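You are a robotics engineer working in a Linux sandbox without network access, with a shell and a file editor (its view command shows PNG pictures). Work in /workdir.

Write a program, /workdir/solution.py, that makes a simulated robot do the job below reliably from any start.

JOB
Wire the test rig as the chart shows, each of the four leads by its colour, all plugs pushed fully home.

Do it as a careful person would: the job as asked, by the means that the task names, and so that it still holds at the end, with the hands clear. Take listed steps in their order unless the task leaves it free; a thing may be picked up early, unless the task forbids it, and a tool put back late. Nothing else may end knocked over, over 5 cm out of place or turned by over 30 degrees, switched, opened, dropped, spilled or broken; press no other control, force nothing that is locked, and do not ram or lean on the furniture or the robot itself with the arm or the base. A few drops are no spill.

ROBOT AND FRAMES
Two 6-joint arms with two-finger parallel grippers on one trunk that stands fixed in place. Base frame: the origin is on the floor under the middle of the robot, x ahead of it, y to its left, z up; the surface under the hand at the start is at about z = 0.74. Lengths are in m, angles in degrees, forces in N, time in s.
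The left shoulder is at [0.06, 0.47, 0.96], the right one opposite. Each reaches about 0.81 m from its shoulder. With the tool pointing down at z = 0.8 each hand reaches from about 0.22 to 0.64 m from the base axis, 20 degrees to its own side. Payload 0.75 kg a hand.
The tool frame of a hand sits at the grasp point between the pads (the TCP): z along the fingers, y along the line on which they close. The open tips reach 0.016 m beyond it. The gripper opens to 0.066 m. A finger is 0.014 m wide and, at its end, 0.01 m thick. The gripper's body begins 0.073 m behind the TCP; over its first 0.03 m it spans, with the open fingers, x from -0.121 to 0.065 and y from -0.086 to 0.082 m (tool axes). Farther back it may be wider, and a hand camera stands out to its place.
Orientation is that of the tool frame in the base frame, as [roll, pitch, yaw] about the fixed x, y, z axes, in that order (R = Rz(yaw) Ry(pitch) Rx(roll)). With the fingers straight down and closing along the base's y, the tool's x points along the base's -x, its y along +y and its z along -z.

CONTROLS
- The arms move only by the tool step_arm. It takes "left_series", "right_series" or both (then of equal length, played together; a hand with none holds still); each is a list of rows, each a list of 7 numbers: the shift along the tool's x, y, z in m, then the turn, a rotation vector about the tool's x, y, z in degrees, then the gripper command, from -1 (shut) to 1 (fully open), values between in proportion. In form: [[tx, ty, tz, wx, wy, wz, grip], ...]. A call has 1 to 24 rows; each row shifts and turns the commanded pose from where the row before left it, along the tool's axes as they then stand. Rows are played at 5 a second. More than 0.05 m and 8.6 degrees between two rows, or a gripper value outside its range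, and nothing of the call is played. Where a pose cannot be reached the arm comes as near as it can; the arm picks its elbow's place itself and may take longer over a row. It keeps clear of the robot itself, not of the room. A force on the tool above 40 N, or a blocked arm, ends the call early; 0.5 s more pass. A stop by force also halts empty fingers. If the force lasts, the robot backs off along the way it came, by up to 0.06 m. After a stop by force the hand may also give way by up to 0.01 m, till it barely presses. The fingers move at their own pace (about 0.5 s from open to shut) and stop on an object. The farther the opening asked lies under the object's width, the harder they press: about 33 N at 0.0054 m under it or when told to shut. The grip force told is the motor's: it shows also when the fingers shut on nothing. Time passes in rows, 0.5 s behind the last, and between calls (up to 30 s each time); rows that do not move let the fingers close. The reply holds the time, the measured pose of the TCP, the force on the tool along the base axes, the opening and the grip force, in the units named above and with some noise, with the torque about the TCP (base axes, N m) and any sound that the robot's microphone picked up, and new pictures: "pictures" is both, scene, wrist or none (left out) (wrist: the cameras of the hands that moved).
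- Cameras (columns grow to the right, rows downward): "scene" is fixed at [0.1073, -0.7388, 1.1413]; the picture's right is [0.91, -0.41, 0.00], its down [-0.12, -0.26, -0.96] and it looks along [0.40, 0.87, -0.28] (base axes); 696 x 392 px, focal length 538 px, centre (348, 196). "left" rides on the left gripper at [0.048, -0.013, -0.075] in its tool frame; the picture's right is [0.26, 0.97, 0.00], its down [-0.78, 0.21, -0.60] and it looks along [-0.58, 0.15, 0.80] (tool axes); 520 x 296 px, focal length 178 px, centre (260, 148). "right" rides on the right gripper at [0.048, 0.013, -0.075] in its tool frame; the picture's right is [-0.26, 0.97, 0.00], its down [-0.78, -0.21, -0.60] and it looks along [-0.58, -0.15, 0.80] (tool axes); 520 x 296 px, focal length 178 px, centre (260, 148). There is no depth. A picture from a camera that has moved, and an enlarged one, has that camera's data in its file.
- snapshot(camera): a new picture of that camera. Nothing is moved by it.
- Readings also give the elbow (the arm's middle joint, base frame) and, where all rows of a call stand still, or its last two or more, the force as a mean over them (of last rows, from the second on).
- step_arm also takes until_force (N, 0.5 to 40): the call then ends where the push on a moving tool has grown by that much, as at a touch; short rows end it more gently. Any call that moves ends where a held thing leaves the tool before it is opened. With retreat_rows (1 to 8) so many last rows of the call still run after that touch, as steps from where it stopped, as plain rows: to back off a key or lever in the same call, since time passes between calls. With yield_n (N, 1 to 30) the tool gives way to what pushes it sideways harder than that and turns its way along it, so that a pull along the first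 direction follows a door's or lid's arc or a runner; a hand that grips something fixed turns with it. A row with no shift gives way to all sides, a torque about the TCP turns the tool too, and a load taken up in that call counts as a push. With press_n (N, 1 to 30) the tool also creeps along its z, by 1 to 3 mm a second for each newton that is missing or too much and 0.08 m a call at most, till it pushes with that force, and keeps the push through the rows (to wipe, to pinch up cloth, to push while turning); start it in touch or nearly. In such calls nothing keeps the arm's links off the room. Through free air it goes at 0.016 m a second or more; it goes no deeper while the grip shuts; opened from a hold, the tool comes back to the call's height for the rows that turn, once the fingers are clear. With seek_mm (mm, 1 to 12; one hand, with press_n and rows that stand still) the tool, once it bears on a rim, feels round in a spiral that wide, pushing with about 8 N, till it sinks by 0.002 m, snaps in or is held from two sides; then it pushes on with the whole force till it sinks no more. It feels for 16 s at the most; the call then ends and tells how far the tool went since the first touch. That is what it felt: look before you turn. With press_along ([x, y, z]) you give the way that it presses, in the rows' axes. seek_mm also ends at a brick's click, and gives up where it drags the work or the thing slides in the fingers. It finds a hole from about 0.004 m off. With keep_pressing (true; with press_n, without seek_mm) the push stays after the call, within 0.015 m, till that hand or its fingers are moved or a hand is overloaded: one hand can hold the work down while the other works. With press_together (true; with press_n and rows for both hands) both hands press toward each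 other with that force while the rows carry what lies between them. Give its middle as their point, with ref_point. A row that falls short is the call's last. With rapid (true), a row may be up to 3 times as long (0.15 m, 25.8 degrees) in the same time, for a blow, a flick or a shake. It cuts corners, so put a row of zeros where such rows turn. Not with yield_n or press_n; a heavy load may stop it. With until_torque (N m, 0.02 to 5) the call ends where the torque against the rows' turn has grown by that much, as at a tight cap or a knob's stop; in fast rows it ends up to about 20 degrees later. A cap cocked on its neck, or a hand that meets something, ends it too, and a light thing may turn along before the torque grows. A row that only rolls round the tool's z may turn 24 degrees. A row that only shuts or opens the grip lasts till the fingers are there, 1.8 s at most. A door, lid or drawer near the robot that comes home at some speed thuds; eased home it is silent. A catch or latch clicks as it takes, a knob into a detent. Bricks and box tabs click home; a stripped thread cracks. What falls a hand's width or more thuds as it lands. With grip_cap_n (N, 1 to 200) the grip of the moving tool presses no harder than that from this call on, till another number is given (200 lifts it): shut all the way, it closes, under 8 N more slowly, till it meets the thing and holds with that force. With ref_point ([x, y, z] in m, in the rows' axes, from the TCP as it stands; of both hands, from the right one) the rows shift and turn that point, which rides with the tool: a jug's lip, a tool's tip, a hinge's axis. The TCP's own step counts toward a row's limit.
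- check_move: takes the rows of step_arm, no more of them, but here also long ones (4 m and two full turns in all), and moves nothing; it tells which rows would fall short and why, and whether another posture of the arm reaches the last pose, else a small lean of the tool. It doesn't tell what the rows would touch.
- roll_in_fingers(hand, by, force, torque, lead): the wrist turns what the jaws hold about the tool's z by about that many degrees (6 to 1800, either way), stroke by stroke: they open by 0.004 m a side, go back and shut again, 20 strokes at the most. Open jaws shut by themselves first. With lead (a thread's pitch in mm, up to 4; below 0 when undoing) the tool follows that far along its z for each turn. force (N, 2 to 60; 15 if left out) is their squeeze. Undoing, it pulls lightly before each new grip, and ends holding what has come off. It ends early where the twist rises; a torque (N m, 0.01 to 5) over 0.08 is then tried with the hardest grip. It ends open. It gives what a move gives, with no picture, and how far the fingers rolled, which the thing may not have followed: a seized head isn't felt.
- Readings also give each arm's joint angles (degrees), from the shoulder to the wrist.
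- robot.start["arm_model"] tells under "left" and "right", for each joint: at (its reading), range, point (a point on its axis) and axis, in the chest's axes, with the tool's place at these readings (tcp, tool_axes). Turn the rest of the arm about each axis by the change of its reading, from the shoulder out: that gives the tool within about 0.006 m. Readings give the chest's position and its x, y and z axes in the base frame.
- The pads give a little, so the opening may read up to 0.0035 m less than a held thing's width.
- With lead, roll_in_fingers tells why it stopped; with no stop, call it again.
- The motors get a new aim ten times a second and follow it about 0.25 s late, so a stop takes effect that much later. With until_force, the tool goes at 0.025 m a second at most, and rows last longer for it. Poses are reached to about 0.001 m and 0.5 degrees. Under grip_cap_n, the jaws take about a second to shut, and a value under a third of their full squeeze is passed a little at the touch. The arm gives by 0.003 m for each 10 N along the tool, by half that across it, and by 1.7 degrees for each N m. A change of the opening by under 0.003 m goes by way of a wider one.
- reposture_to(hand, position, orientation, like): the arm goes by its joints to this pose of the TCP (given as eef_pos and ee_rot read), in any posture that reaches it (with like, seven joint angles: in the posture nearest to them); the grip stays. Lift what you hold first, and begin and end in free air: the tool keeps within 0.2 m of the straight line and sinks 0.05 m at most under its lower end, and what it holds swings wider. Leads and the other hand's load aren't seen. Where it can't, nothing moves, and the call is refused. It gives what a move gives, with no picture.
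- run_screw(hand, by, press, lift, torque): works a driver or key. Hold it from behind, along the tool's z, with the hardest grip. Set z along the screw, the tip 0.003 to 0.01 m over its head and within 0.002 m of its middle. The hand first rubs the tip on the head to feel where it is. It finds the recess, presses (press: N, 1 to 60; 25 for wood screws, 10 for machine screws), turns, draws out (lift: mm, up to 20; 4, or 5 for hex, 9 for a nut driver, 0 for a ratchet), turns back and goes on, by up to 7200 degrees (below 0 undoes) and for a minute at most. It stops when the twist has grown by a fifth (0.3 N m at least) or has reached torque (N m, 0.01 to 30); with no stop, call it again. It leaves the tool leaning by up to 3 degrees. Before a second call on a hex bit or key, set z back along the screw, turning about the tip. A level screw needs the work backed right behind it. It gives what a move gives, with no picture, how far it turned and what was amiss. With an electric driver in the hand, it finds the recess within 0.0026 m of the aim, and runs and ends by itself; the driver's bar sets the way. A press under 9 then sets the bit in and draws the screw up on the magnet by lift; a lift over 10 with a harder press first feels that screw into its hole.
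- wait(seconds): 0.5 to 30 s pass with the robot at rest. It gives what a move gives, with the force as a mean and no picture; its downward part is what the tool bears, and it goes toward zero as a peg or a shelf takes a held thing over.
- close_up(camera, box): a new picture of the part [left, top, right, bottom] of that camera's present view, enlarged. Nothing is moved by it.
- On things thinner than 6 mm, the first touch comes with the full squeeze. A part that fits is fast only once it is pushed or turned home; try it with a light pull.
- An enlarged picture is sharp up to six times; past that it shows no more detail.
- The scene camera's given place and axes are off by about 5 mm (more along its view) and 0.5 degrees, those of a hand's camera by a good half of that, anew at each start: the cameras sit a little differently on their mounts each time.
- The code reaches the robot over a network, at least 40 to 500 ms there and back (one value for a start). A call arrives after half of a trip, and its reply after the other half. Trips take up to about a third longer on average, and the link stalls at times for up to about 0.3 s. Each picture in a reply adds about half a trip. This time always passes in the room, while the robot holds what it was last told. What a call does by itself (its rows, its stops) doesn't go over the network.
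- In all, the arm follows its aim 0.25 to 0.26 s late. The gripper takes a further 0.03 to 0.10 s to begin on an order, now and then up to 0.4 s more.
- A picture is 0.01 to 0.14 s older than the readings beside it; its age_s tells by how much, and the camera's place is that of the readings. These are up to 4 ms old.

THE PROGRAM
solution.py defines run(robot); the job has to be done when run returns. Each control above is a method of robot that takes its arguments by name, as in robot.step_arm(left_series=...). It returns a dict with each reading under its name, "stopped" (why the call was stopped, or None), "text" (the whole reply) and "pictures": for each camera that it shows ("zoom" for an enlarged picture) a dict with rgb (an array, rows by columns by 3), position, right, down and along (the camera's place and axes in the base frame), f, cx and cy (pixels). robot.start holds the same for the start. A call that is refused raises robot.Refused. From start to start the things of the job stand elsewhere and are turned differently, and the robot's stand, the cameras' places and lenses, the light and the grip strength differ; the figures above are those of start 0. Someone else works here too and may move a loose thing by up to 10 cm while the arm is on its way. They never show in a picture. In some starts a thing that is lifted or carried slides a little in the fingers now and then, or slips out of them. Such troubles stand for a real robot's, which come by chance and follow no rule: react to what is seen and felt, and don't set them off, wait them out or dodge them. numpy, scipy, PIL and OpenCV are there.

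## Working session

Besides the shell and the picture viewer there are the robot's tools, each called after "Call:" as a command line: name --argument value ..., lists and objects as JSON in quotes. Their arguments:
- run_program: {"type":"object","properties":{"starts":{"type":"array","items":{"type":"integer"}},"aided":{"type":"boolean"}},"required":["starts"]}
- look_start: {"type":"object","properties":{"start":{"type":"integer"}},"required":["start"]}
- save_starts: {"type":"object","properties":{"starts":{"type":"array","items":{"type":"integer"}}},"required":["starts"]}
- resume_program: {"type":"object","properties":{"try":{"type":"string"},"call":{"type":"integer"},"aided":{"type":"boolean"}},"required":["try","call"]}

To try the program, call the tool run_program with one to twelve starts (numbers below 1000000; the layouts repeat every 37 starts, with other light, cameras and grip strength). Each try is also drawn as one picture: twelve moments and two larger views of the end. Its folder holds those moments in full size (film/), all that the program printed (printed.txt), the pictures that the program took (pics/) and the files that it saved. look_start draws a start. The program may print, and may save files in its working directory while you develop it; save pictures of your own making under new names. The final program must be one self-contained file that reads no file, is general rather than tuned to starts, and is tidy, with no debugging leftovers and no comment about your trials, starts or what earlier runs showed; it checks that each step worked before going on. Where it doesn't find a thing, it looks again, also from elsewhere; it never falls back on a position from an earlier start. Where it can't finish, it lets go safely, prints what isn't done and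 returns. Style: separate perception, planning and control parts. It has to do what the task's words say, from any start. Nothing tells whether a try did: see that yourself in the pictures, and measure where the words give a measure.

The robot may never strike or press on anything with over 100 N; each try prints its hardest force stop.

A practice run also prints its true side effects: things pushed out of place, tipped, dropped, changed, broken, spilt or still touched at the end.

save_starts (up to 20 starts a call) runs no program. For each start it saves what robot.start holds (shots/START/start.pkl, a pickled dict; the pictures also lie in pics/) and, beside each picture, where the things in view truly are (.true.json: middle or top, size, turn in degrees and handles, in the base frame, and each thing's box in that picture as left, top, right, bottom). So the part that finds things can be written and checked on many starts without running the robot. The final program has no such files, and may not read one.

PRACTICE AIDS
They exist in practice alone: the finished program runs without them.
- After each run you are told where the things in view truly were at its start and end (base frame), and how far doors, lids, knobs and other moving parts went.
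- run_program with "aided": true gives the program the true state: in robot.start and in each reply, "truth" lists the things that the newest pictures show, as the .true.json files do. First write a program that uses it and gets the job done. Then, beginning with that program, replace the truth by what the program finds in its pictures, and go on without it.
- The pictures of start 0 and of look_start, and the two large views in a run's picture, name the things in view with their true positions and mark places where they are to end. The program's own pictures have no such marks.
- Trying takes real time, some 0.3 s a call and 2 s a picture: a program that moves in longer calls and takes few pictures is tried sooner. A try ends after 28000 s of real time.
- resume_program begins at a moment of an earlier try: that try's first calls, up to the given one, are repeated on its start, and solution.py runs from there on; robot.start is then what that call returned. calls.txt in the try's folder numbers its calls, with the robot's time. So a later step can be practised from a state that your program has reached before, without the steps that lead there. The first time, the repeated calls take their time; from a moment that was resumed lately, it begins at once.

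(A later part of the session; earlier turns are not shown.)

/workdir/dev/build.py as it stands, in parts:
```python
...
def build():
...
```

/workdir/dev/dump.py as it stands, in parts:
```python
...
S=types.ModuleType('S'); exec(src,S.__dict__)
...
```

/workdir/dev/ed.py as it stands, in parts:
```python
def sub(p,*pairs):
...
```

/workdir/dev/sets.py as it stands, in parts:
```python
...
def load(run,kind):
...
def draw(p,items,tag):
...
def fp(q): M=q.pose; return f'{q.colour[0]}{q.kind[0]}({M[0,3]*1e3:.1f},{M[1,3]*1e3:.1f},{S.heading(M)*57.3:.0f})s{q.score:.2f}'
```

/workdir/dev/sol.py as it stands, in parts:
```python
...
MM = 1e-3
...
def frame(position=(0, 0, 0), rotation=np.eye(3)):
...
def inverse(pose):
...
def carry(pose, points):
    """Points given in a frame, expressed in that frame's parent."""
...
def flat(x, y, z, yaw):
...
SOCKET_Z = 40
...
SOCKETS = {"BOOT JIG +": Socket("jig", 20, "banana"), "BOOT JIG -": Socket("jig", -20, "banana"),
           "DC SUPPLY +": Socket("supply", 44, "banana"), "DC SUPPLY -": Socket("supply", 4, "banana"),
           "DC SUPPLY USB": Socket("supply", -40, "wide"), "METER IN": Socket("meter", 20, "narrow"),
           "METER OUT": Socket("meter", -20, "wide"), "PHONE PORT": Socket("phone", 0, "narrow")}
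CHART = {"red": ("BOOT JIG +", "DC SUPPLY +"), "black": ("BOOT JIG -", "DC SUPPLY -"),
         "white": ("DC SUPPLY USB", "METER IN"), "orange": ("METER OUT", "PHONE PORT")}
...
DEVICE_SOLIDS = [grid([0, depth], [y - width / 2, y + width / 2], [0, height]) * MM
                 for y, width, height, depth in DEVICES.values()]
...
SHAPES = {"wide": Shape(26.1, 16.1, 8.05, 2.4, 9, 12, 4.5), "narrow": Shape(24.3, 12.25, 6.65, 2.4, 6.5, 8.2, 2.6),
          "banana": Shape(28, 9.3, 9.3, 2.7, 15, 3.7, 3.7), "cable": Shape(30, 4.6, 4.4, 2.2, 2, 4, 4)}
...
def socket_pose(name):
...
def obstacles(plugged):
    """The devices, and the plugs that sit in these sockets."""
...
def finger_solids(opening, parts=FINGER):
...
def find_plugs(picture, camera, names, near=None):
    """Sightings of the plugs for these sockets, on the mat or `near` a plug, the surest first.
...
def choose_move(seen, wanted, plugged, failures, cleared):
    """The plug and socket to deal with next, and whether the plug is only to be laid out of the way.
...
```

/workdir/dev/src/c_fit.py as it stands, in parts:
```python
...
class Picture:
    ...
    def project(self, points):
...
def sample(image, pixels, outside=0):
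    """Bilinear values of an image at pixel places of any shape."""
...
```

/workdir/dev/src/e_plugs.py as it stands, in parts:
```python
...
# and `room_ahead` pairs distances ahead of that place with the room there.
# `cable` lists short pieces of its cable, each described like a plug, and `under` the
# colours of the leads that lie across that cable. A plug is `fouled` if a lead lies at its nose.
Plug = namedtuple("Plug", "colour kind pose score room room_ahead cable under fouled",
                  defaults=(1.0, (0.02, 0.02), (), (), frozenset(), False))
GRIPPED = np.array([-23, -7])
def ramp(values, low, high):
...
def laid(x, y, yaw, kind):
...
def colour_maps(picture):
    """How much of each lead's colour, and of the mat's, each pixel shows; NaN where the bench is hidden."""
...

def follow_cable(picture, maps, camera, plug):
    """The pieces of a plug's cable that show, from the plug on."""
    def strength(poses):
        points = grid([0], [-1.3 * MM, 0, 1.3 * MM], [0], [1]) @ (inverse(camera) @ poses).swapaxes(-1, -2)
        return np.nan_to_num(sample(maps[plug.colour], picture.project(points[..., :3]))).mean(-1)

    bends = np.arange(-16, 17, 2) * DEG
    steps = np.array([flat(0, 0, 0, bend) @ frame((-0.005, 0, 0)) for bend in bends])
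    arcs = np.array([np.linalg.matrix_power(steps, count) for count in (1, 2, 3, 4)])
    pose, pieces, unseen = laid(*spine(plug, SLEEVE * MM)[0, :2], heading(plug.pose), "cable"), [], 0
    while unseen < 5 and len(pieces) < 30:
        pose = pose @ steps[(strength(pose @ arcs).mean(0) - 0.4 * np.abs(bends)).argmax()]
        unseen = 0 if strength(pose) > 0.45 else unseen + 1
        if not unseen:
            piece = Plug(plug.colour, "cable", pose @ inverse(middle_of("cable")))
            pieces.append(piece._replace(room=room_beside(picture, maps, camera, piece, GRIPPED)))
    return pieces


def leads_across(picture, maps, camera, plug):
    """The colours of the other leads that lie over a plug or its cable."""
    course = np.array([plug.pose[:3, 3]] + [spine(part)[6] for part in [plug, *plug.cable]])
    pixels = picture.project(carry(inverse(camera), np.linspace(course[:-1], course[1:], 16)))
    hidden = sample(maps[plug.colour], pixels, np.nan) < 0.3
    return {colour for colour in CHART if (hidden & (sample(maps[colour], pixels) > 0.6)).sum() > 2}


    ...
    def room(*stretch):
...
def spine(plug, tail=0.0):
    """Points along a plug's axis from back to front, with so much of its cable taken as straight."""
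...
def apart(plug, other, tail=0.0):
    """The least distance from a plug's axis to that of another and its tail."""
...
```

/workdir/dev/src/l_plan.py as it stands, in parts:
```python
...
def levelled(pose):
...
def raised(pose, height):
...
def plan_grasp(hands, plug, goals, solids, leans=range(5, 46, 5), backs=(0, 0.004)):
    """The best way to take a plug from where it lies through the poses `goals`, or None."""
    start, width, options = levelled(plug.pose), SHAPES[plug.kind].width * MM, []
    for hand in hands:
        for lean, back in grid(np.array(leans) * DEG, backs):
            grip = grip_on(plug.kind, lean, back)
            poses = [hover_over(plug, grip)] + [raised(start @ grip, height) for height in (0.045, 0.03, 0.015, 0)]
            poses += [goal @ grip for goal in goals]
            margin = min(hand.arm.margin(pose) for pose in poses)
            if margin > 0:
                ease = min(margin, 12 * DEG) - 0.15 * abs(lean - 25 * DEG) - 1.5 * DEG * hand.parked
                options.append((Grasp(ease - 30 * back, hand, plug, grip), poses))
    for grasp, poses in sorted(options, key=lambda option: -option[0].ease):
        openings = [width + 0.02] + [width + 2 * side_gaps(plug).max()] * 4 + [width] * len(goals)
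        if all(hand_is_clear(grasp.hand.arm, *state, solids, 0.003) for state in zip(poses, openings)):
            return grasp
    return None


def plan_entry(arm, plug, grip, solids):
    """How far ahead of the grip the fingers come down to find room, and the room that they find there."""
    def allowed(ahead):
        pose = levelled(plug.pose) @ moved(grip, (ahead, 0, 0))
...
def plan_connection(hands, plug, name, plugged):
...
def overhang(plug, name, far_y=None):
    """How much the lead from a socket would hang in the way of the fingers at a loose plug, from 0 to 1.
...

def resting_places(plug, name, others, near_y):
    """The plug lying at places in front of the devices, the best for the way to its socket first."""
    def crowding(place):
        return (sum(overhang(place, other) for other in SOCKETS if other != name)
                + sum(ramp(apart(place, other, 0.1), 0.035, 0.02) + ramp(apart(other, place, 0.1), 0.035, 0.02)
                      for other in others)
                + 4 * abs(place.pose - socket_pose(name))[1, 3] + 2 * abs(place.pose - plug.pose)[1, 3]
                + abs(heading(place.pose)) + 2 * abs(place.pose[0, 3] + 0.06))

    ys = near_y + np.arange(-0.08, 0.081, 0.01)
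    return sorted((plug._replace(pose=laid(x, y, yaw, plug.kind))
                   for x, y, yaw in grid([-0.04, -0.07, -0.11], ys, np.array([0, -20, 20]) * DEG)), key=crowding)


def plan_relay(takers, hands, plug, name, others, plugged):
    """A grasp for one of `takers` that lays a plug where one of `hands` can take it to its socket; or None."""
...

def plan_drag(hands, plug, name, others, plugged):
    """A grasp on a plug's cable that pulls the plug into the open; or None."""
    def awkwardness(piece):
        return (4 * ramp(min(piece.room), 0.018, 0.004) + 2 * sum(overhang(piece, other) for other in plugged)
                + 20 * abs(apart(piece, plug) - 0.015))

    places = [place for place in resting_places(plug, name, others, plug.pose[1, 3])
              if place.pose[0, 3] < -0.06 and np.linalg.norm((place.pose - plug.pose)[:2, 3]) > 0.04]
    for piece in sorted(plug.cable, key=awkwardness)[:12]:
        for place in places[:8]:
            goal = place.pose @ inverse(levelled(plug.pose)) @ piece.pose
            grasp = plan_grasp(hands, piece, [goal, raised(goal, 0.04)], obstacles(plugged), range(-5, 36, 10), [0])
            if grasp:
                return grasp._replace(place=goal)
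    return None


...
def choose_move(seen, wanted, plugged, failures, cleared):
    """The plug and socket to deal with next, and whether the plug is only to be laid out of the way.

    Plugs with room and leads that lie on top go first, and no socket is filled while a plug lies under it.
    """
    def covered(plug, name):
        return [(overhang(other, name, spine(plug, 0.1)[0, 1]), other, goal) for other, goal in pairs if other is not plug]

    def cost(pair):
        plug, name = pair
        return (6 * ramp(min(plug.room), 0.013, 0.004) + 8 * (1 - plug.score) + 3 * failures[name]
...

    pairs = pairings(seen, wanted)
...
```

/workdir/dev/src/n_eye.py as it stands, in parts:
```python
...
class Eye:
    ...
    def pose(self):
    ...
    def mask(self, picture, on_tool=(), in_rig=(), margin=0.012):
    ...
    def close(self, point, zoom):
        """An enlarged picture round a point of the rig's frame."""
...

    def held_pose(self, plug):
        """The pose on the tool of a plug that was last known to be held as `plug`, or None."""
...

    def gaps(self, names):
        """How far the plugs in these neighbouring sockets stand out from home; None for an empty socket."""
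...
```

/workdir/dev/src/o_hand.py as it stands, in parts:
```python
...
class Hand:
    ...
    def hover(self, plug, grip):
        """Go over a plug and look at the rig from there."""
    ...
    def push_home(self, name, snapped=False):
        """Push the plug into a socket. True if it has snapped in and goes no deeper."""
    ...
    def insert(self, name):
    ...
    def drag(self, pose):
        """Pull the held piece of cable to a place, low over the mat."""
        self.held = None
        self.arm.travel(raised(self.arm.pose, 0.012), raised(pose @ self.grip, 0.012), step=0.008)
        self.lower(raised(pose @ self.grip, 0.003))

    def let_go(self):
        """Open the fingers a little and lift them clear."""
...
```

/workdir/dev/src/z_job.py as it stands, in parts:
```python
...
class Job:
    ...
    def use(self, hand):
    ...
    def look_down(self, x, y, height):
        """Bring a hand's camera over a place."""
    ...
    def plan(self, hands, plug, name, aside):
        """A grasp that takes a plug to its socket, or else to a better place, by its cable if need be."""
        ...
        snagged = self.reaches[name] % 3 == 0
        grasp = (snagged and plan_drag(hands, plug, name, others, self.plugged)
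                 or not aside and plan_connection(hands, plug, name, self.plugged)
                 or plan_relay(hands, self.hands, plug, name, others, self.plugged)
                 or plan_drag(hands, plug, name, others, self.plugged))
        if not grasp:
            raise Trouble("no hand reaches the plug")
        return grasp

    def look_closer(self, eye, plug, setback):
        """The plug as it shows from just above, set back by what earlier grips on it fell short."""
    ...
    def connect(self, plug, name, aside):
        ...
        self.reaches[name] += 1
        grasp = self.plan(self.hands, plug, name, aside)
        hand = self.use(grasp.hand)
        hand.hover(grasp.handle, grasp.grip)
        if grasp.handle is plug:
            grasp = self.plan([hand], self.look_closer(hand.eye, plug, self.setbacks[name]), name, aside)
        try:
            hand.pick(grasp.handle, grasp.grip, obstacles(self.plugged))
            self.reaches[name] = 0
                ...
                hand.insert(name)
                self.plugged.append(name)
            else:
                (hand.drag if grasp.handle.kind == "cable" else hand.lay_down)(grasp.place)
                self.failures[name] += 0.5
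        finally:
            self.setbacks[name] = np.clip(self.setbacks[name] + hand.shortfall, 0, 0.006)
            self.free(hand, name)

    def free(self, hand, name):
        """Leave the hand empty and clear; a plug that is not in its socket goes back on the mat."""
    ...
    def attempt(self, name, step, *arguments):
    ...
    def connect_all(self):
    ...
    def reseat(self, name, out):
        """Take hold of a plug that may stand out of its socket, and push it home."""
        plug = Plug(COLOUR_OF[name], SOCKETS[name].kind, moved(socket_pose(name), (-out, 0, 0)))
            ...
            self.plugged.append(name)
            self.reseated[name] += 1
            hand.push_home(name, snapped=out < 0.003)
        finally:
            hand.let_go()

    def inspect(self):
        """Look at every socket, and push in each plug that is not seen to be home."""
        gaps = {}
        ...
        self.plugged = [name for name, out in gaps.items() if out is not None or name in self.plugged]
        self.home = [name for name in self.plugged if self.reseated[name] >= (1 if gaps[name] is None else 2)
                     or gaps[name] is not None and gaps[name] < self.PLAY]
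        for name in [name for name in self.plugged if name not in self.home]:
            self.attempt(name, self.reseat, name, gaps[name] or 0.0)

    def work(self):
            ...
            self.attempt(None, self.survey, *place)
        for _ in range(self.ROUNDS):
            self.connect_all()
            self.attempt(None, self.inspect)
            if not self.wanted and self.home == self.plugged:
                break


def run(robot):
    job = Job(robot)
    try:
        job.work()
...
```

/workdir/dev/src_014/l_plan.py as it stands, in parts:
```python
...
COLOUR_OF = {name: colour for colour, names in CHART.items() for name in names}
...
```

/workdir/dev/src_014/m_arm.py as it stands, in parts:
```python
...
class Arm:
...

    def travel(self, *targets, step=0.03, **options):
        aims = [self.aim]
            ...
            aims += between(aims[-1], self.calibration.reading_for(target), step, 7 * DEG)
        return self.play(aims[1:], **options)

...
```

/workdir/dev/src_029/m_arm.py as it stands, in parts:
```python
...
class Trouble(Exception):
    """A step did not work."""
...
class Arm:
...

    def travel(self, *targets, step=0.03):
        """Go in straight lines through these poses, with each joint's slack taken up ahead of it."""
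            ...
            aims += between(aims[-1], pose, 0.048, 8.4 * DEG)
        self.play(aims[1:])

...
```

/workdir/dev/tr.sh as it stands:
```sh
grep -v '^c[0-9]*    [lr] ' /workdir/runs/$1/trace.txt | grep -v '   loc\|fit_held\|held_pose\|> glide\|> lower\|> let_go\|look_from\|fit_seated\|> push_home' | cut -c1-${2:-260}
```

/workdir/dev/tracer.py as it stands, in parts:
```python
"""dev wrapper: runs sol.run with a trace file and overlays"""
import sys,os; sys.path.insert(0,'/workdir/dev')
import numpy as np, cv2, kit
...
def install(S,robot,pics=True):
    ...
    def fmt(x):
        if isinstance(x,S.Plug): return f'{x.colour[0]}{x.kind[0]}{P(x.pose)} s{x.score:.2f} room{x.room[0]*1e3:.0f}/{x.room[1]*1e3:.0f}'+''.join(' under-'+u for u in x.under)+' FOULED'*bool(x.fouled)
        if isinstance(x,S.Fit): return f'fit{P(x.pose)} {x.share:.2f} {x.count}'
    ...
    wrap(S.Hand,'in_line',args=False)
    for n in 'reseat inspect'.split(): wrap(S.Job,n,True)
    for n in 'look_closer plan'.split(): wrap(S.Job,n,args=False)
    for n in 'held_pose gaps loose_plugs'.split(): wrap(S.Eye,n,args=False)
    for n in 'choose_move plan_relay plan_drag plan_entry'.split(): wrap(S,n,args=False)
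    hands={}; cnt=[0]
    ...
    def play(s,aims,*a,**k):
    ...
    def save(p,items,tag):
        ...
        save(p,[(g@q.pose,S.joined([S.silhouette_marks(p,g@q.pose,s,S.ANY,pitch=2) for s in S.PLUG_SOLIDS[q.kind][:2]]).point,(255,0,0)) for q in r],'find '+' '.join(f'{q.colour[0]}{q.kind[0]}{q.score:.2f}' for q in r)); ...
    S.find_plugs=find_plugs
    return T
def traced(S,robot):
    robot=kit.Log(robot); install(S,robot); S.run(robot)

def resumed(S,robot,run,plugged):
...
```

```bash
cd /workdir; for r in 126 52; do echo == $r;  sh dev/tr.sh 030_start$r 200 | grep 'choose_move\|look_closer\|!!\|> drag\|lay_down\|unhook\|slide\|push_home' | awk '{n=substr($1,2)+0} n>170' ; done; cd runs;  python -c "
import cv2,numpy as np,glob
fs=[f for f in sorted(glob.glob('030_start126/ov/*')) if ('find' in f or 'held' in f) and 290<int(f.split('/')[-1][:4])<470]
fs+=[f for f in sorted(glob.glob('030_start52/ov/*')) if ('find' in f or 'held' in f) and 300<int(f.split('/')[-1][:4])<410]
fs=list({f[:-18] if 'held' in f else f:f for f in fs}.values())
print(len(fs))
im=[cv2.resize(cv2.imread(f),(416,237),interpolation=cv2.INTER_AREA) for f in fs][:24]
while len(im)%4: im.append(im[0]*0)
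cv2.imwrite('/tmp/a.png',np.vstack([np.hstack(im[i:i+4]) for i in range(0,len(im),4)]))"
```

```text
== 126
c188 = push_home -> True
c194 = choose_move -> [rb(-14.5,216.7,4.6 y27 p0.0 r0) s0.97 room20/20, BOOT JIG +, False]
c197 = look_closer -> rb(-14.3,216.9,4.6 y26 p0.2 r-1) s1.00 room20/20
c232 = push_home -> True
c238 = choose_move -> [ww(-125.8,-93.0,4.0 y22 p0.0 r-0) s0.87 room20/20, DC SUPPLY USB, False]
c243 = look_closer -> ww(-128.0,-91.9,4.0 y26 p-0.1 r-0) s0.98 room20/20
c274 = push_home -> True
c280 = choose_move -> [wn(-66.5,-148.3,3.2 y22 p0.1 r0) s0.99 room20/2 under-orange, METER IN, False]
c283 = look_closer -> wn(-67.6,-147.8,3.4 y23 p-0.0 r0) s0.99 room20/2
c296 > slide right (-57.5,-143.5,20.1 y-157 p15.0 r180) [-27.6 -11.8  -0. ]
c309 !! insert the plug does not show in the fingers
c310 > lay_down right (-70.0,-126.0,3.3 y0 p-0.0 r0)
c322 = choose_move -> [wn(-58.4,-137.5,3.4 y6 p0.0 r-0) s0.97 room20/2 under-orange, METER IN, True]
c326 = look_closer -> wn(-62.2,-137.9,3.4 y6 p0.0 r0) s0.95 room20/2
c340 > slide right (-57.3,-137.4,20.3 y-174 p25.0 r180) [-23.9  -2.5  -0. ]
c348 > lay_down right (-40.0,-116.0,3.3 y0 p-0.0 r0)
c364 = choose_move -> [ow(-39.5,-145.1,4.0 y-26 p0.1 r-0) s0.98 room5/20 under-white, METER OUT, False]
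c367 = look_closer -> ow(-39.7,-147.1,3.3 y-26 p0.9 r-1) s1.00 room6/20
c379 > slide right (-46.3,-144.5,20.3 y154 p25.0 r180) [-10.8   5.2  -0. ]
c407 = push_home -> True
c413 = choose_move -> None
c418 = choose_move -> None
c422 = choose_move -> None
c426 = choose_move -> [wn(-4.5,-156.8,3.2 y21 p0.1 r0) s0.71 room5/20, METER IN, False]
c446 > drag right (-92.3,-126.8,2.3 y0 p-0.0 r0)
c447 !! drag the right arm was stopped: stopped in row 10 (right hand): the force on the tool passed its limit at 40 N (the readings are from after the stop); the commanded pose is now the measured on
c453 = choose_move -> [wn(-32.5,-157.2,3.3 y3 p0.1 r-0) s0.90 room2/20 FOULED, METER IN, False]
c457 = look_closer -> wn(-32.7,-157.3,3.3 y3 p0.2 r-0) s0.84 room2/20 FOULED
c468 > unhook right [., ., ., ., ., ., ., ., ., ., .]
c500 = push_home -> True
c532 !! pick the plug is not in the fingers
c534 !! reseat the plug is not in the fingers
c534 = choose_move -> None
c539 = choose_move -> None
c543 = choose_move -> None
c547 = choose_move -> [ow(-38.2,-138.1,3.9 y11 p0.2 r-0) s0.74 room20/0 under-white FOULED, METER OUT, False]
c552 = look_closer -> ow(-38.5,-137.9,3.6 y11 p0.3 r-1) s1.00 room13/20
c589 = push_home -> True
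c622 = push_home -> True
== 52
c182 = push_home -> True
c189 = choose_move -> [rb(-14.2,217.6,4.6 y21 p0.1 r-0) s0.99 room20/20, BOOT JIG +, False]
c192 = look_closer -> rb(-14.4,218.6,4.6 y22 p0.3 r-2) s1.00 room20/20
c225 = push_home -> True
c231 = choose_move -> [ww(-128.2,-92.0,3.9 y25 p0.1 r0) s0.85 room20/20, DC SUPPLY USB, False]
c235 = look_closer -> ww(-128.0,-91.5,3.9 y25 p-0.1 r-1) s0.99 room20/20
c273 = push_home -> True
c279 = choose_move -> [wn(-61.9,-147.8,3.2 y19 p0.0 r0) s0.99 room20/2 under-orange, METER IN, False]
c283 = look_closer -> wn(-62.4,-147.1,3.3 y20 p0.1 r0) s1.00 room20/2 under-orange
c294 > slide right (-52.1,-143.3,18.9 y-160 p20.0 r180) [-28.1 -10.4  -0. ]
c307 !! insert the plug does not show in the fingers
c308 > lay_down right (-70.0,-126.0,3.3 y0 p-0.0 r0)
c319 = choose_move -> [ow(-64.5,-160.2,4.0 y-27 p0.1 r-0) s0.99 room4/20 under-white, METER OUT, False]
c323 = look_closer -> ow(-64.4,-162.1,3.3 y-27 p1.0 r-1) s1.00 room3/20
c337 > slide right (-70.6,-159.0,19.9 y153 p25.0 r180) [-10.7   5.4  -0. ]
c367 = push_home -> True
c373 = choose_move -> [wn(-45.6,-224.8,3.4 y-43 p0.1 r0) s0.94 room20/20, METER IN, False]
c377 = look_closer -> wn(-47.4,-225.8,3.3 y-38 p0.0 r-0) s0.83 room2/20
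c390 > slide right (-48.2,-225.2,19.3 y142 p25.0 r180) [-14.1  11.2  -0. ]
c397 !! insert the right arm was stopped: stopped in row 10 (right hand): the held thing left the tool; the commanded pose is now the measured one
c403 = choose_move -> [wn(-41.1,-220.4,3.3 y-40 p0.0 r-0) s0.91 room20/20, METER IN, False]
c407 = look_closer -> wn(-42.5,-222.4,3.3 y-35 p0.0 r-0) s0.79 room2/20
c418 > slide right (-43.4,-221.8,19.9 y146 p25.0 r180) [-14.8  10.2  -0. ]
c449 = push_home -> False
c475 = push_home -> True
18
```

View /tmp/a.png

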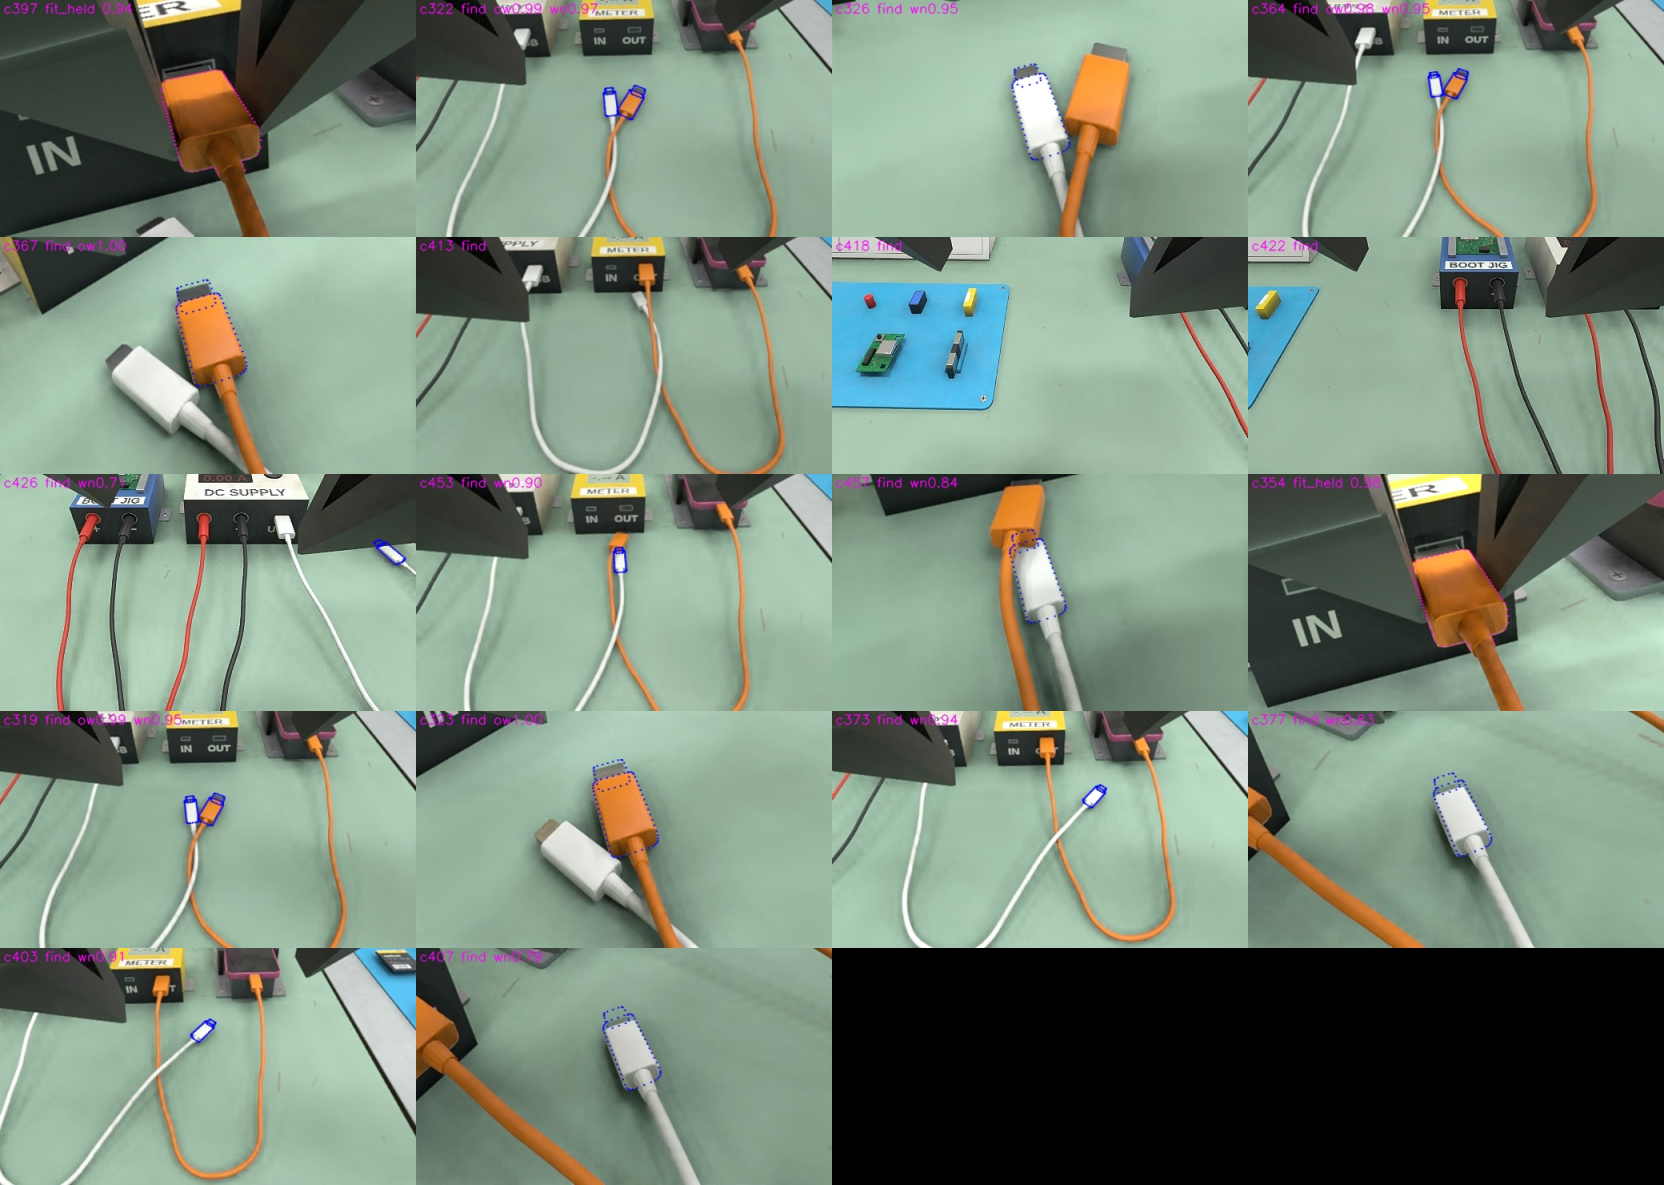

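```bash
cd /workdir/dev; cp -r src src_030; cat > /tmp/e.py <<'E'
import sys; sys.path.insert(0,'/workdir/dev')
from ed import sub
sub('e_plugs.py',
('''# `cable` lists short pieces of its cable, each described like a plug, and `under` the
# colours of the leads that lie across that cable. A plug is `fouled` if a lead lies at its nose.''',
'''# `cable` lists short pieces of its cable, each described like a plug. `under` tells by colour
# how far back other leads lie across that cable. A plug is `fouled` if a lead lies at its nose.'''),
('(), (), frozenset(), False))','(), (), {}, False))'),
('''def follow_cable(picture, maps, camera, plug):
    """The pieces of a plug's cable that show, from the plug on."""''','''def follow_cable(picture, maps, camera, plug, most=30):
    """The pieces of a plug's cable that show, from the plug on."""'''),
('len(pieces) < 30:','len(pieces) < most:'),
('''def leads_across(picture, maps, camera, plug):
    """The colours of the other leads that lie over a plug or its cable."""
    course = np.array([plug.pose[:3, 3]] + [spine(part)[6] for part in [plug, *plug.cable]])
    pixels = picture.project(carry(inverse(camera), np.linspace(course[:-1], course[1:], 16)))
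    hidden = sample(maps[plug.colour], pixels, np.nan) < 0.3
    return {colour for colour in CHART if (hidden & (sample(maps[colour], pixels) > 0.6)).sum() > 2}
''','''def trace_lead(picture, camera, name):
    """The pieces of the lead that comes out of a socket, from its loose end on."""
    x, y, _ = camera[:3, 3] + (socket_pose(name) - camera)[:3, 3] * camera[2, 3] / (camera[2, 3] - SOCKET_Z * MM)
    pieces = follow_cable(picture, colour_maps(picture), camera, Plug(COLOUR_OF[name], "cable", laid(x, y, 0, "cable")), 120)
    about_turn = flat(-SHAPES["cable"].length * MM, 0, 0, np.pi)
    return [piece._replace(pose=piece.pose @ about_turn, room=piece.room[::-1]) for piece in reversed(pieces)]


def leads_across(picture, maps, camera, plug):
    """How far back from a plug's shoulder each other lead first lies over it or its cable."""
    course = np.array([plug.pose[:3, 3]] + [spine(part)[6] for part in [plug, *plug.cable]])
    points = np.linspace(course[:-1], course[1:], 16, axis=1)
    pixels = picture.project(carry(inverse(camera), points))
    hidden = sample(maps[plug.colour], pixels, np.nan) < 0.3
    covered = {colour: points[hidden & (sample(maps[colour], pixels) > 0.6)] for colour in CHART}
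    return {colour: np.linalg.norm(places[0] - course[0]) for colour, places in covered.items() if len(places) > 2}
'''))
sub('n_eye.py',
('''    def held_pose(''','''    def lead_from(self, name):
        picture = self.close(socket_pose(name)[:3, 3] * (0, 1, 0) - (0.14, 0, 0), 1.3)
        self.mask(picture, finger_solids(self.arm.opening), DEVICE_SOLIDS, 0.006)
        return trace_lead(picture, self.pose, name)

    def held_pose('''))
sub('l_plan.py',
('''def resting_places(plug, name, others, near_y):
    """The plug lying at places in front of the devices, the best for the way to its socket first."""
    def crowding(place):
        return (sum(overhang(place, other) for other in SOCKETS if other != name)
''','''def lies_across(plug, other):
    """Whether a plug's cable crosses over that of another just behind the two plugs."""
    return apart(plug, other) < 0.03 and other.under.get(plug.colour, np.inf) < min(plug.under.get(other.colour, 1), 0.07)


def resting_places(plug, name, others, near_y):
    """The plug lying at places in front of the devices, the best for the way to its socket first."""
    def still_across(place, other):
        return lies_across(plug, other) and (place.pose - other.pose)[1, 3] * (plug.pose - other.pose)[1, 3] > 0

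    def crowding(place):
        return (sum(overhang(place, other) for other in SOCKETS if other != name)
                + 4 * sum(still_across(place, other) for other in others)
'''),
('''def plan_drag(hands, plug, name, others, plugged):
    """A grasp on a plug's cable that pulls the plug into the open; or None."""
    def awkwardness(piece):
        return (4 * ramp(min(piece.room), 0.018, 0.004) + 2 * sum(overhang(piece, other) for other in plugged)
                + 20 * abs(apart(piece, plug) - 0.015))

    places = [place for place in resting_places(plug, name, others, plug.pose[1, 3])
              if place.pose[0, 3] < -0.06 and np.linalg.norm((place.pose - plug.pose)[:2, 3]) > 0.04]
    for piece in sorted(plug.cable, key=awkwardness)[:12]:
        for place in places[:8]:
            goal = place.pose @ inverse(levelled(plug.pose)) @ piece.pose
            grasp = plan_grasp(hands, piece, [goal, raised(goal, 0.04)], obstacles(plugged), range(-5, 36, 10), [0])
            if grasp:
                return grasp._replace(place=goal)
    return None
''','''def plan_pull(hands, pulls, end, distance, plugged):
    """The first feasible one of `pulls`, each a piece of cable and its goal; or None.

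    Pieces go first that lie free, at about this distance from the lead's end.
    """
    def awkwardness(pull):
        piece = pull[0]
        return (4 * ramp(min(piece.room), 0.018, 0.004) + 5 * sum(overhang(piece, other) for other in plugged)
                + 20 * abs(apart(piece, end) - distance))

    for piece, goal in sorted(pulls, key=awkwardness)[:160]:
        grasp = plan_grasp(hands, piece, [goal, raised(goal, 0.04)], obstacles(plugged), range(-5, 36, 10), [0])
        if grasp:
            return grasp._replace(place=goal)
    return None


def plan_drag(hands, plug, name, others, plugged):
    """A grasp on a plug's cable that pulls the plug into the open; or None."""
    places = [place for place in resting_places(plug, name, others, plug.pose[1, 3])
              if place.pose[0, 3] < -0.06 and np.linalg.norm((place.pose - plug.pose)[:2, 3]) > 0.04]
    pulls = [(piece, place.pose @ inverse(levelled(plug.pose)) @ piece.pose) for piece in plug.cable for place in places[:8]]
    return plan_pull(hands, pulls, plug, 0.015, plugged)


def plan_tug(hands, lead, plugged):
    """A grasp that draws a lead's loose end back along the lead, whose pieces are listed from that end on; or None."""
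    pulls = [(piece, frame(onward.pose[:3, 3], piece.pose[:3, :3])) for piece, onward in zip(lead[8:32], lead[20:])]
    return plan_pull(hands, pulls, lead[0], 0.09, plugged) if len(lead) > 50 else None
'''),
('''    Plugs with room and leads that lie on top go first, and no socket is filled while a plug lies under it.
''','''    Twisted leads are parted first. Then come plugs with room and leads that lie on top, and
    no socket is filled while a plug lies under it.
'''),
('''        return None
    plug, name = min(pairs, key=cost)
''','''        return None
    for (plug, name), other in product(pairs, seen):
        if lies_across(plug, other) and other.colour in plug.under and name not in cleared:
            return plug, name, True
    plug, name = min(pairs, key=cost)
'''))
sub('m_arm.py',
('def travel(self, *targets, step=0.03):','def travel(self, *targets, step=0.03, **options):'),
('self.play(aims[1:])','self.play(aims[1:], **options)'))
sub('o_hand.py',
('''        """Pull the held piece of cable to a place, low over the mat."""''','''        """Pull the held piece of cable to a place, low over the mat, unless it holds fast."""'''),
('raised(pose @ self.grip, 0.012), step=0.008)','raised(pose @ self.grip, 0.012), step=0.008, until_force=22)'))
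sub('z_job.py',
('''        grasp = (snagged and plan_drag(hands, plug, name, others, self.plugged)
                 or not aside and plan_connection(hands, plug, name, self.plugged)
                 or plan_relay(hands, self.hands, plug, name, others, self.plugged)
                 or plan_drag(hands, plug, name, others, self.plugged))
        if not grasp:
            raise Trouble("no hand reaches the plug")
        return grasp
''','''        return (snagged and plan_drag(hands, plug, name, others, self.plugged)
                or not aside and plan_connection(hands, plug, name, self.plugged)
                or plan_relay(hands, self.hands, plug, name, others, self.plugged)
                or plan_drag(hands, plug, name, others, self.plugged))

    def reach_for(self, grasp):
        if not grasp:
            raise Trouble("no hand reaches the plug")
        self.use(grasp.hand).hover(grasp.handle, grasp.grip)
        return grasp
'''),
('''        grasp = self.plan(self.hands, plug, name, aside)
        hand = self.use(grasp.hand)
        hand.hover(grasp.handle, grasp.grip)
        if grasp.handle is plug:
            grasp = self.plan([hand], self.look_closer(hand.eye, plug, self.setbacks[name]), name, aside)
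        try:
''','''        grasp = self.reach_for(self.plan(self.hands, plug, name, aside))
        if grasp.handle is plug:
            plug = self.look_closer(grasp.hand.eye, plug, self.setbacks[name])
            under_lead = plug.fouled and any(overhang(plug, other) > 0.6 for other in self.plugged)
            aside = aside or under_lead and self.failures[name] < 4
            grasp = (self.plan([grasp.hand], plug, name, aside)
                     or self.reach_for(self.plan(self.hands, plug, name, aside)))
        self.carry_out(grasp, name)

    def tug(self, name):
        """Draw back the lead of a plug that does not show, so that the plug comes down on the open mat."""
        for twin in set(CHART[COLOUR_OF[name]]) & set(self.plugged):
            lead = self.look_down(-0.16, socket_pose(twin)[1, 3], 0.2).lead_from(twin)
            self.carry_out(self.reach_for(plan_tug(self.hands, lead, self.plugged)), name)

    def carry_out(self, grasp, name):
        hand = grasp.hand
        try:
'''),
('''        """Take hold of a plug that may stand out of its socket, and push it home."""''',
'''        """Push home a plug that may stand out of its socket; if one push has not helped, take it out again."""'''),
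('''            self.plugged.append(name)
            self.reseated[name] += 1
            hand.push_home(name, snapped=out < 0.003)
        finally:
            hand.let_go()
''','''            self.reseated[name] += 1
            if self.reseated[name] != 2:
                self.plugged.append(name)
                hand.push_home(name, snapped=out < 0.003)
        finally:
            self.free(hand, name)
'''),
('''        self.home = [name for name in self.plugged if self.reseated[name] >= (1 if gaps[name] is None else 2)
                     or gaps[name] is not None and gaps[name] < self.PLAY]
''','''        self.home = [name for name in self.plugged if self.is_home(name, gaps[name])]
'''),
('''    def inspect(self):''','''    def is_home(self, name, out):
        """A plug that was pushed again may be hidden, or seem to stand out by the pictures' error."""
        if self.reseated[name]:
            return out is None or out < 1.5 * self.PLAY
        return out is not None and out < self.PLAY

    def inspect(self):'''),
('''        for _ in range(self.ROUNDS):
            self.connect_all()
            self.attempt(None, self.inspect)
            if not self.wanted and self.home == self.plugged:
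                break
''','''        for _ in range(self.ROUNDS):
            self.connect_all()
            unseen = self.wanted
            self.attempt(None, self.inspect)
            if not self.wanted and self.home == self.plugged:
                return
            for name in [name for name in unseen if name in self.wanted]:
                self.attempt(name, self.tug, name)
        self.connect_all()
'''))
p='/workdir/dev/tracer.py'; s=open(p).read()
s=s.replace("''.join(' under-'+u for u in x.under)","''.join(f' under-{u}{d*1e3:.0f}' for u,d in x.under.items())").replace("plan_drag plan_entry","plan_drag plan_entry plan_tug").replace("'reseat inspect'","'reseat inspect tug'")
s=s.replace("    S.find_plugs=find_plugs","""    S.find_plugs=find_plugs
    tl=S.trace_lead
    def trace_lead(p,C,n):
        r=tl(p,C,n); save(p,[(S.inverse(C),np.array([S.spine(q)[6] for q in r]).reshape(-1,3),(255,0,0))],f'trace {len(r)}'); return r
    S.trace_lead=trace_lead""")
open(p,'w').write(s)
E
python /tmp/e.py; python mk.py; python -c "import sol"; cat sets.py; python dump.py 030_start89 382
```

```text
import sys,pickle; sys.path.insert(0,'/workdir/dev')
import numpy as np, cv2, build; build.build(); import sol as S
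from grid import grid
np.set_printoptions(precision=1,suppress=True,linewidth=200)
def load(run,kind):
    for n,c,d,a,r in pickle.load(open(f'/workdir/dev/sets/{run}.pkl','rb')):
        if n!=kind: continue
        p=S.Picture.__new__(S.Picture); p.__dict__.update(d); p.rgb=p.rgb.astype(np.float32); p.hidden=p.hidden.astype(np.float32)
        yield c,p,a,r
def draw(p,items,tag):
    a=(255*(p.rgb.clip(0,255)/255)**.8).astype(np.uint8)[:,:,::-1].copy()
    for pose,pts,col in items:
        for u in p.project(S.carry(pose,pts)):
            if np.abs(u).max()<5000: cv2.circle(a,tuple(np.round((u-.5)*8).astype(int).tolist()),4,col,-1,cv2.LINE_AA,3)
    a=np.ascontiguousarray(a[::-1,::-1]); cv2.putText(a,tag,(4,16),0,.55,(255,0,255),1,cv2.LINE_AA); return cv2.resize(a,(520,296))
def outl(p,g,q): return (g@q.pose,S.joined([S.silhouette_marks(p,g@q.pose,s,S.ANY,pitch=2) for s in S.PLUG_SOLIDS[q.kind][:2]]).point,(255,0,0))
def fp(q): M=q.pose; return f'{q.colour[0]}{q.kind[0]}({M[0,3]*1e3:.1f},{M[1,3]*1e3:.1f},{S.heading(M)*57.3:.0f})s{q.score:.2f}'
28
```

```bash
cd /workdir/dev; cat > t21.py <<'E'
from sets import *
ims=[]
for c,p,a,r in load('030_start89','find_plugs'):
    if c in (335,355,377,380,383,376,181,134,54):
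        cam=a[0]; g=S.inverse(cam); items=[]
        if c>300:
            lead=S.trace_lead(p,cam,'PHONE PORT'); print(c,len(lead),[fp(q) for q in lead[:1]+lead[20:21]])
            items=[(g,np.array([S.spine(q)[6] for q in lead]).reshape(-1,3),(255,0,0))]
        else:
            pl=S.find_plugs(p,cam,a[1]); print(c,[(fp(q),{k:round(v*1e3) for k,v in q.under.items()}) for q in pl])
            print([(fp(q),fp(o)) for q in pl for o in pl if S.lies_across(q,o)])
            if c==181:
                m=S.choose_move(pl,['METER IN','METER OUT'],[],S.Counter(),[]); print(fp(m[0]),m[1:])
                print([fp(q) for q in S.resting_places(m[0],m[1],[o for o in pl if o is not m[0]],-0.166)[:6]])
        ims.append(draw(p,items,f'c{c}'))
while len(ims)%3: ims.append(ims[0]*0)
cv2.imwrite('/tmp/a.png',np.vstack([np.hstack(ims[i:i+3]) for i in range(0,len(ims),3)]))
E
python t21.py; grep -n '^c3\(29\|3[0-3]\) ' ../runs/030_start89/trace.txt | cut -c1-150; sed -n 328,334p ../runs/030_start89/calls.txt | cut -c1-120
```

```text
54 [('wn(-101.6,-146.9,34)s1.00', {'orange': 87}), ('bb(-76.7,-45.2,-13)s1.00', {}), ('ow(-81.0,-194.6,-4)s0.99', {}), ('ww(-128.2,-90.7,23)s0.96', {}), ('wn(-125.3,-91.5,20)s0.64', {})]
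[]
134 [('ow(-80.8,-195.7,-3)s0.98', {}), ('ww(-127.9,-92.1,24)s0.87', {}), ('wn(-101.8,-148.0,35)s0.83', {}), ('rb(-50.7,157.3,-32)s0.79', {}), ('wn(-126.8,-94.6,19)s0.73', {}), ('ww(-102.7,-143.6,41)s0.63', {})]
[]
181 [('wn(-67.4,-148.3,20)s1.00', {'orange': 46}), ('ow(-58.1,-171.3,-6)s0.99', {'white': 94})]
[('ow(-58.1,-171.3,-6)s0.99', 'wn(-67.4,-148.3,20)s1.00')]
ow(-58.1,-171.3,-6)s0.99 ('METER OUT', True)
['ow(-70.0,-86.0,0)s0.99', 'ow(-40.0,-86.0,0)s0.99', 'ow(-110.0,-86.0,0)s0.99', 'ow(-70.0,-86.0,-20)s0.99', 'ow(-40.0,-86.0,-20)s0.99', 'ow(-70.0,-96.0,-20)s0.99']
335 81 ['oc(-3.0,-162.8,-74)s1.00', 'oc(-80.5,-124.6,16)s1.00']
355 33 ['oc(-170.0,-217.7,148)s1.00', 'oc(-80.9,-262.7,158)s1.00']
376 0 []
380 0 []
502:c329    r 1 tip(6.8,-126.0,40.2 y1 p1.8 r-1) lead [ 3.9  3.5 17.6] F [ 2.9  2.3 -6.4] o11.0 q-11/52  
503:c330    r 1 tip(7.0,-125.9,42.1 y1 p1.7 r-1) lead [ 3.7  3.3 15.7] F [ 1.2 -0.3 -3.1] o21.2 q-11/52  
504:c331    r 5 tcp(-24.3,-126.1,101.9 y2 p-13.3 r-1) lead [ 1.2  1.5 14.7] F [ 3.   2.4 -2.7] o21.2 q-10/57  
505:c331 > look_from right (-190.0,-152.2,200.0 y-165 p19.4 r-175)
506:c332    r 7 tcp(-187.8,-154.0,203.3 y15 p-20.2 r-5) lead [-3.8 -0.1  4.8] F [ 2.6  5.1 -2.1] o65.5 q-20/56  
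507:c333    r 1 tcp(-188.7,-154.9,203.0 y15 p-20.2 r-5) lead [-1.5 -0.3  6.3] F [ 2.5  4.7 -0.2] o65.5 q-20/56  
508:c333    loc 0.80 235 f178 [ 0.3 -0.7  0.6  0.3 -0.1 -0.1]
328 385.2 s step_arm
329 386.1 s step_arm
330 387.1 s step_arm
331 388.8 s step_arm
332 390.9 s step_arm
333 391.8 s step_arm
334 392.1 s close_up
```

View /tmp/a.png

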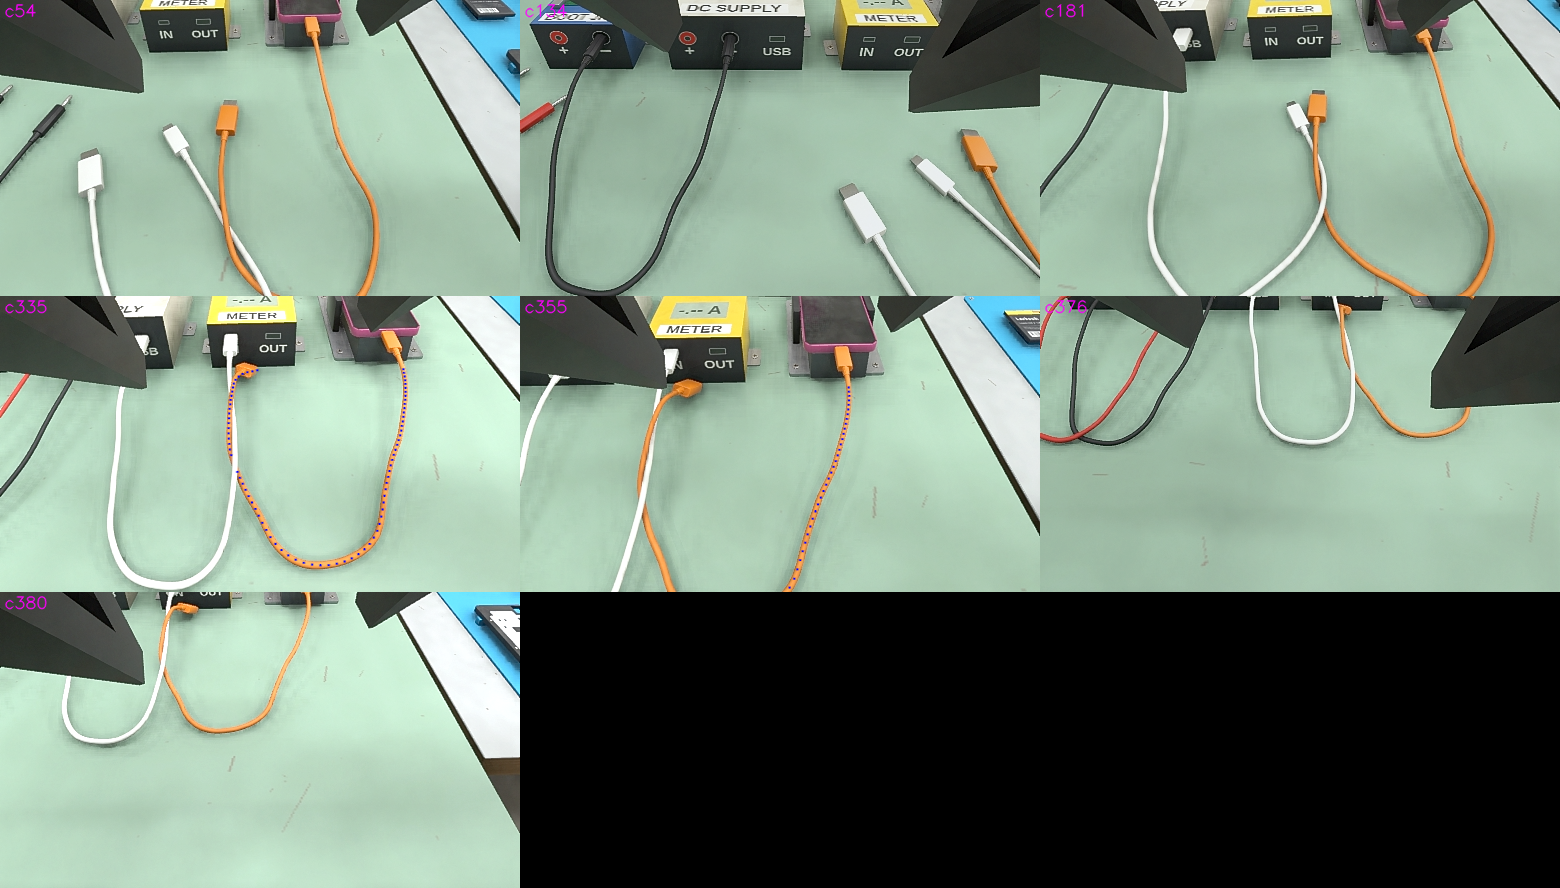

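```bash
cd /workdir/dev; cat > /tmp/e.py <<'E'
import sys; sys.path.insert(0,'/workdir/dev')
from ed import sub
sub('z_job.py',('''            lead = self.look_down(-0.16, socket_pose(twin)[1, 3], 0.2).lead_from(twin)
''','''            y = np.mean([socket_pose(end)[1, 3] for end in (name, twin, twin)])
            lead = self.look_down(-0.11, y, 0.2).lead_from(twin)
'''))
E
python /tmp/e.py; cat > mkres.py <<'E'
import sys; sys.path.insert(0,'/workdir/dev'); import build; build.build()
run,missing,extra=sys.argv[1],sys.argv[2].split(','),sys.argv[3] if len(sys.argv)>3 else 'pass'
s=open('/workdir/dev/sol.py').read()+f'''

import sys as _sys; _sys.path.insert(0,'/workdir/dev')
import tracer as _t
class _S:
    def __getattr__(s,n): return _G[n] if n in _G else object.__getattribute__(s,n)
    def __setattr__(s,n,v): _G[n]=v
_G=run.__globals__
def run(robot):
    {extra}
    _t.resumed(_S(),robot,{run!r},[n for n in SOCKETS if n not in {missing!r}])
'''
open('/workdir/solution.py','w').write(s)
E
python mkres.py 030_start89 "METER OUT" "Job.FIRST_VIEWS=Job.FIRST_VIEWS[2:]; Job.MORE_VIEWS=Job.MORE_VIEWS[3:5]"
```

```text
(no output)
```

Call:
resume_program --try "030_start89" --call 332

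```text
start 89: the program ran to its end; ended at 771 s after 336 calls; force stops 0; side effects: none; picture: runs/031_start89/film.png
truly, at the start (base frame, m): red test lead middle [0.37, 0.258, 0.743]; red banana plug middle [0.479, 0.226, 0.745], turned -122.0 degrees; red banana plug middle [0.445, 0.172, 0.745], turned -122.0 degrees; black test lead middle [0.318, 0.022, 0.743]; black banana plug middle [0.432, 0.029, 0.745], turned -103.0 degrees; black banana plug middle [0.418, -0.033, 0.745], turned -103.0 degrees; white test lead middle [0.274, -0.147, 0.743]; white wide plug middle [0.365, -0.086, 0.744], turned -73.0 degrees; white narrow plug middle [0.387, -0.146, 0.743], turned -74.0 degrees; orange test lead middle [0.268, -0.184, 0.743]; orange wide plug middle [0.386, -0.208, 0.744], turned -115.0 degrees; orange narrow plug middle [0.337, -0.256, 0.743], turned -110.0 degrees; small mid-frame middle [0.421, -0.486, 0.754], turned -90.0 degrees; black contact bar middle [0.435, 0.39, 0.751], turned -90.0 degrees
truly, at the end (base frame, m): red test lead middle [0.389, 0.113, 0.762]; red banana plug middle [0.494, 0.175, 0.78], turned -90.0 degrees; red banana plug middle [0.494, 0.054, 0.78], turned -90.0 degrees; black test lead middle [0.389, 0.074, 0.761]; black banana plug middle [0.494, 0.135, 0.78], turned -90.0 degrees; black banana plug middle [0.494, 0.014, 0.78], turned -90.0 degrees; white test lead middle [0.389, -0.072, 0.762]; white wide plug middle [0.492, -0.03, 0.78], turned -90.0 degrees; white narrow plug middle [0.492, -0.116, 0.78], turned -90.0 degrees; orange test lead middle [0.39, -0.212, 0.761]; orange wide plug middle [0.493, -0.156, 0.78], turned -90.0 degrees; orange narrow plug middle [0.492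, -0.265, 0.78], turned -90.0 degrees; small mid-frame middle [0.421, -0.486, 0.754], turned -90.0 degrees; pocketed screen frame middle [0.421, -0.578, 0.754], turned -90.0 degrees; yellow-banded battery middle [0.567, -0.486, 0.753], turned -90.0 degrees; blue back cover middle [0.571, -0.578, 0.755], turned -90.0 degrees
METER OUT: the plug is not in the fingers
METER IN: the plug is not in the fingers
METER IN: the plug has slid too far in the fingers
home ['BOOT JIG +', 'BOOT JIG -', 'DC SUPPLY +', 'DC SUPPLY -', 'DC SUPPLY USB', 'METER IN', 'METER OUT', 'PHONE PORT']
```

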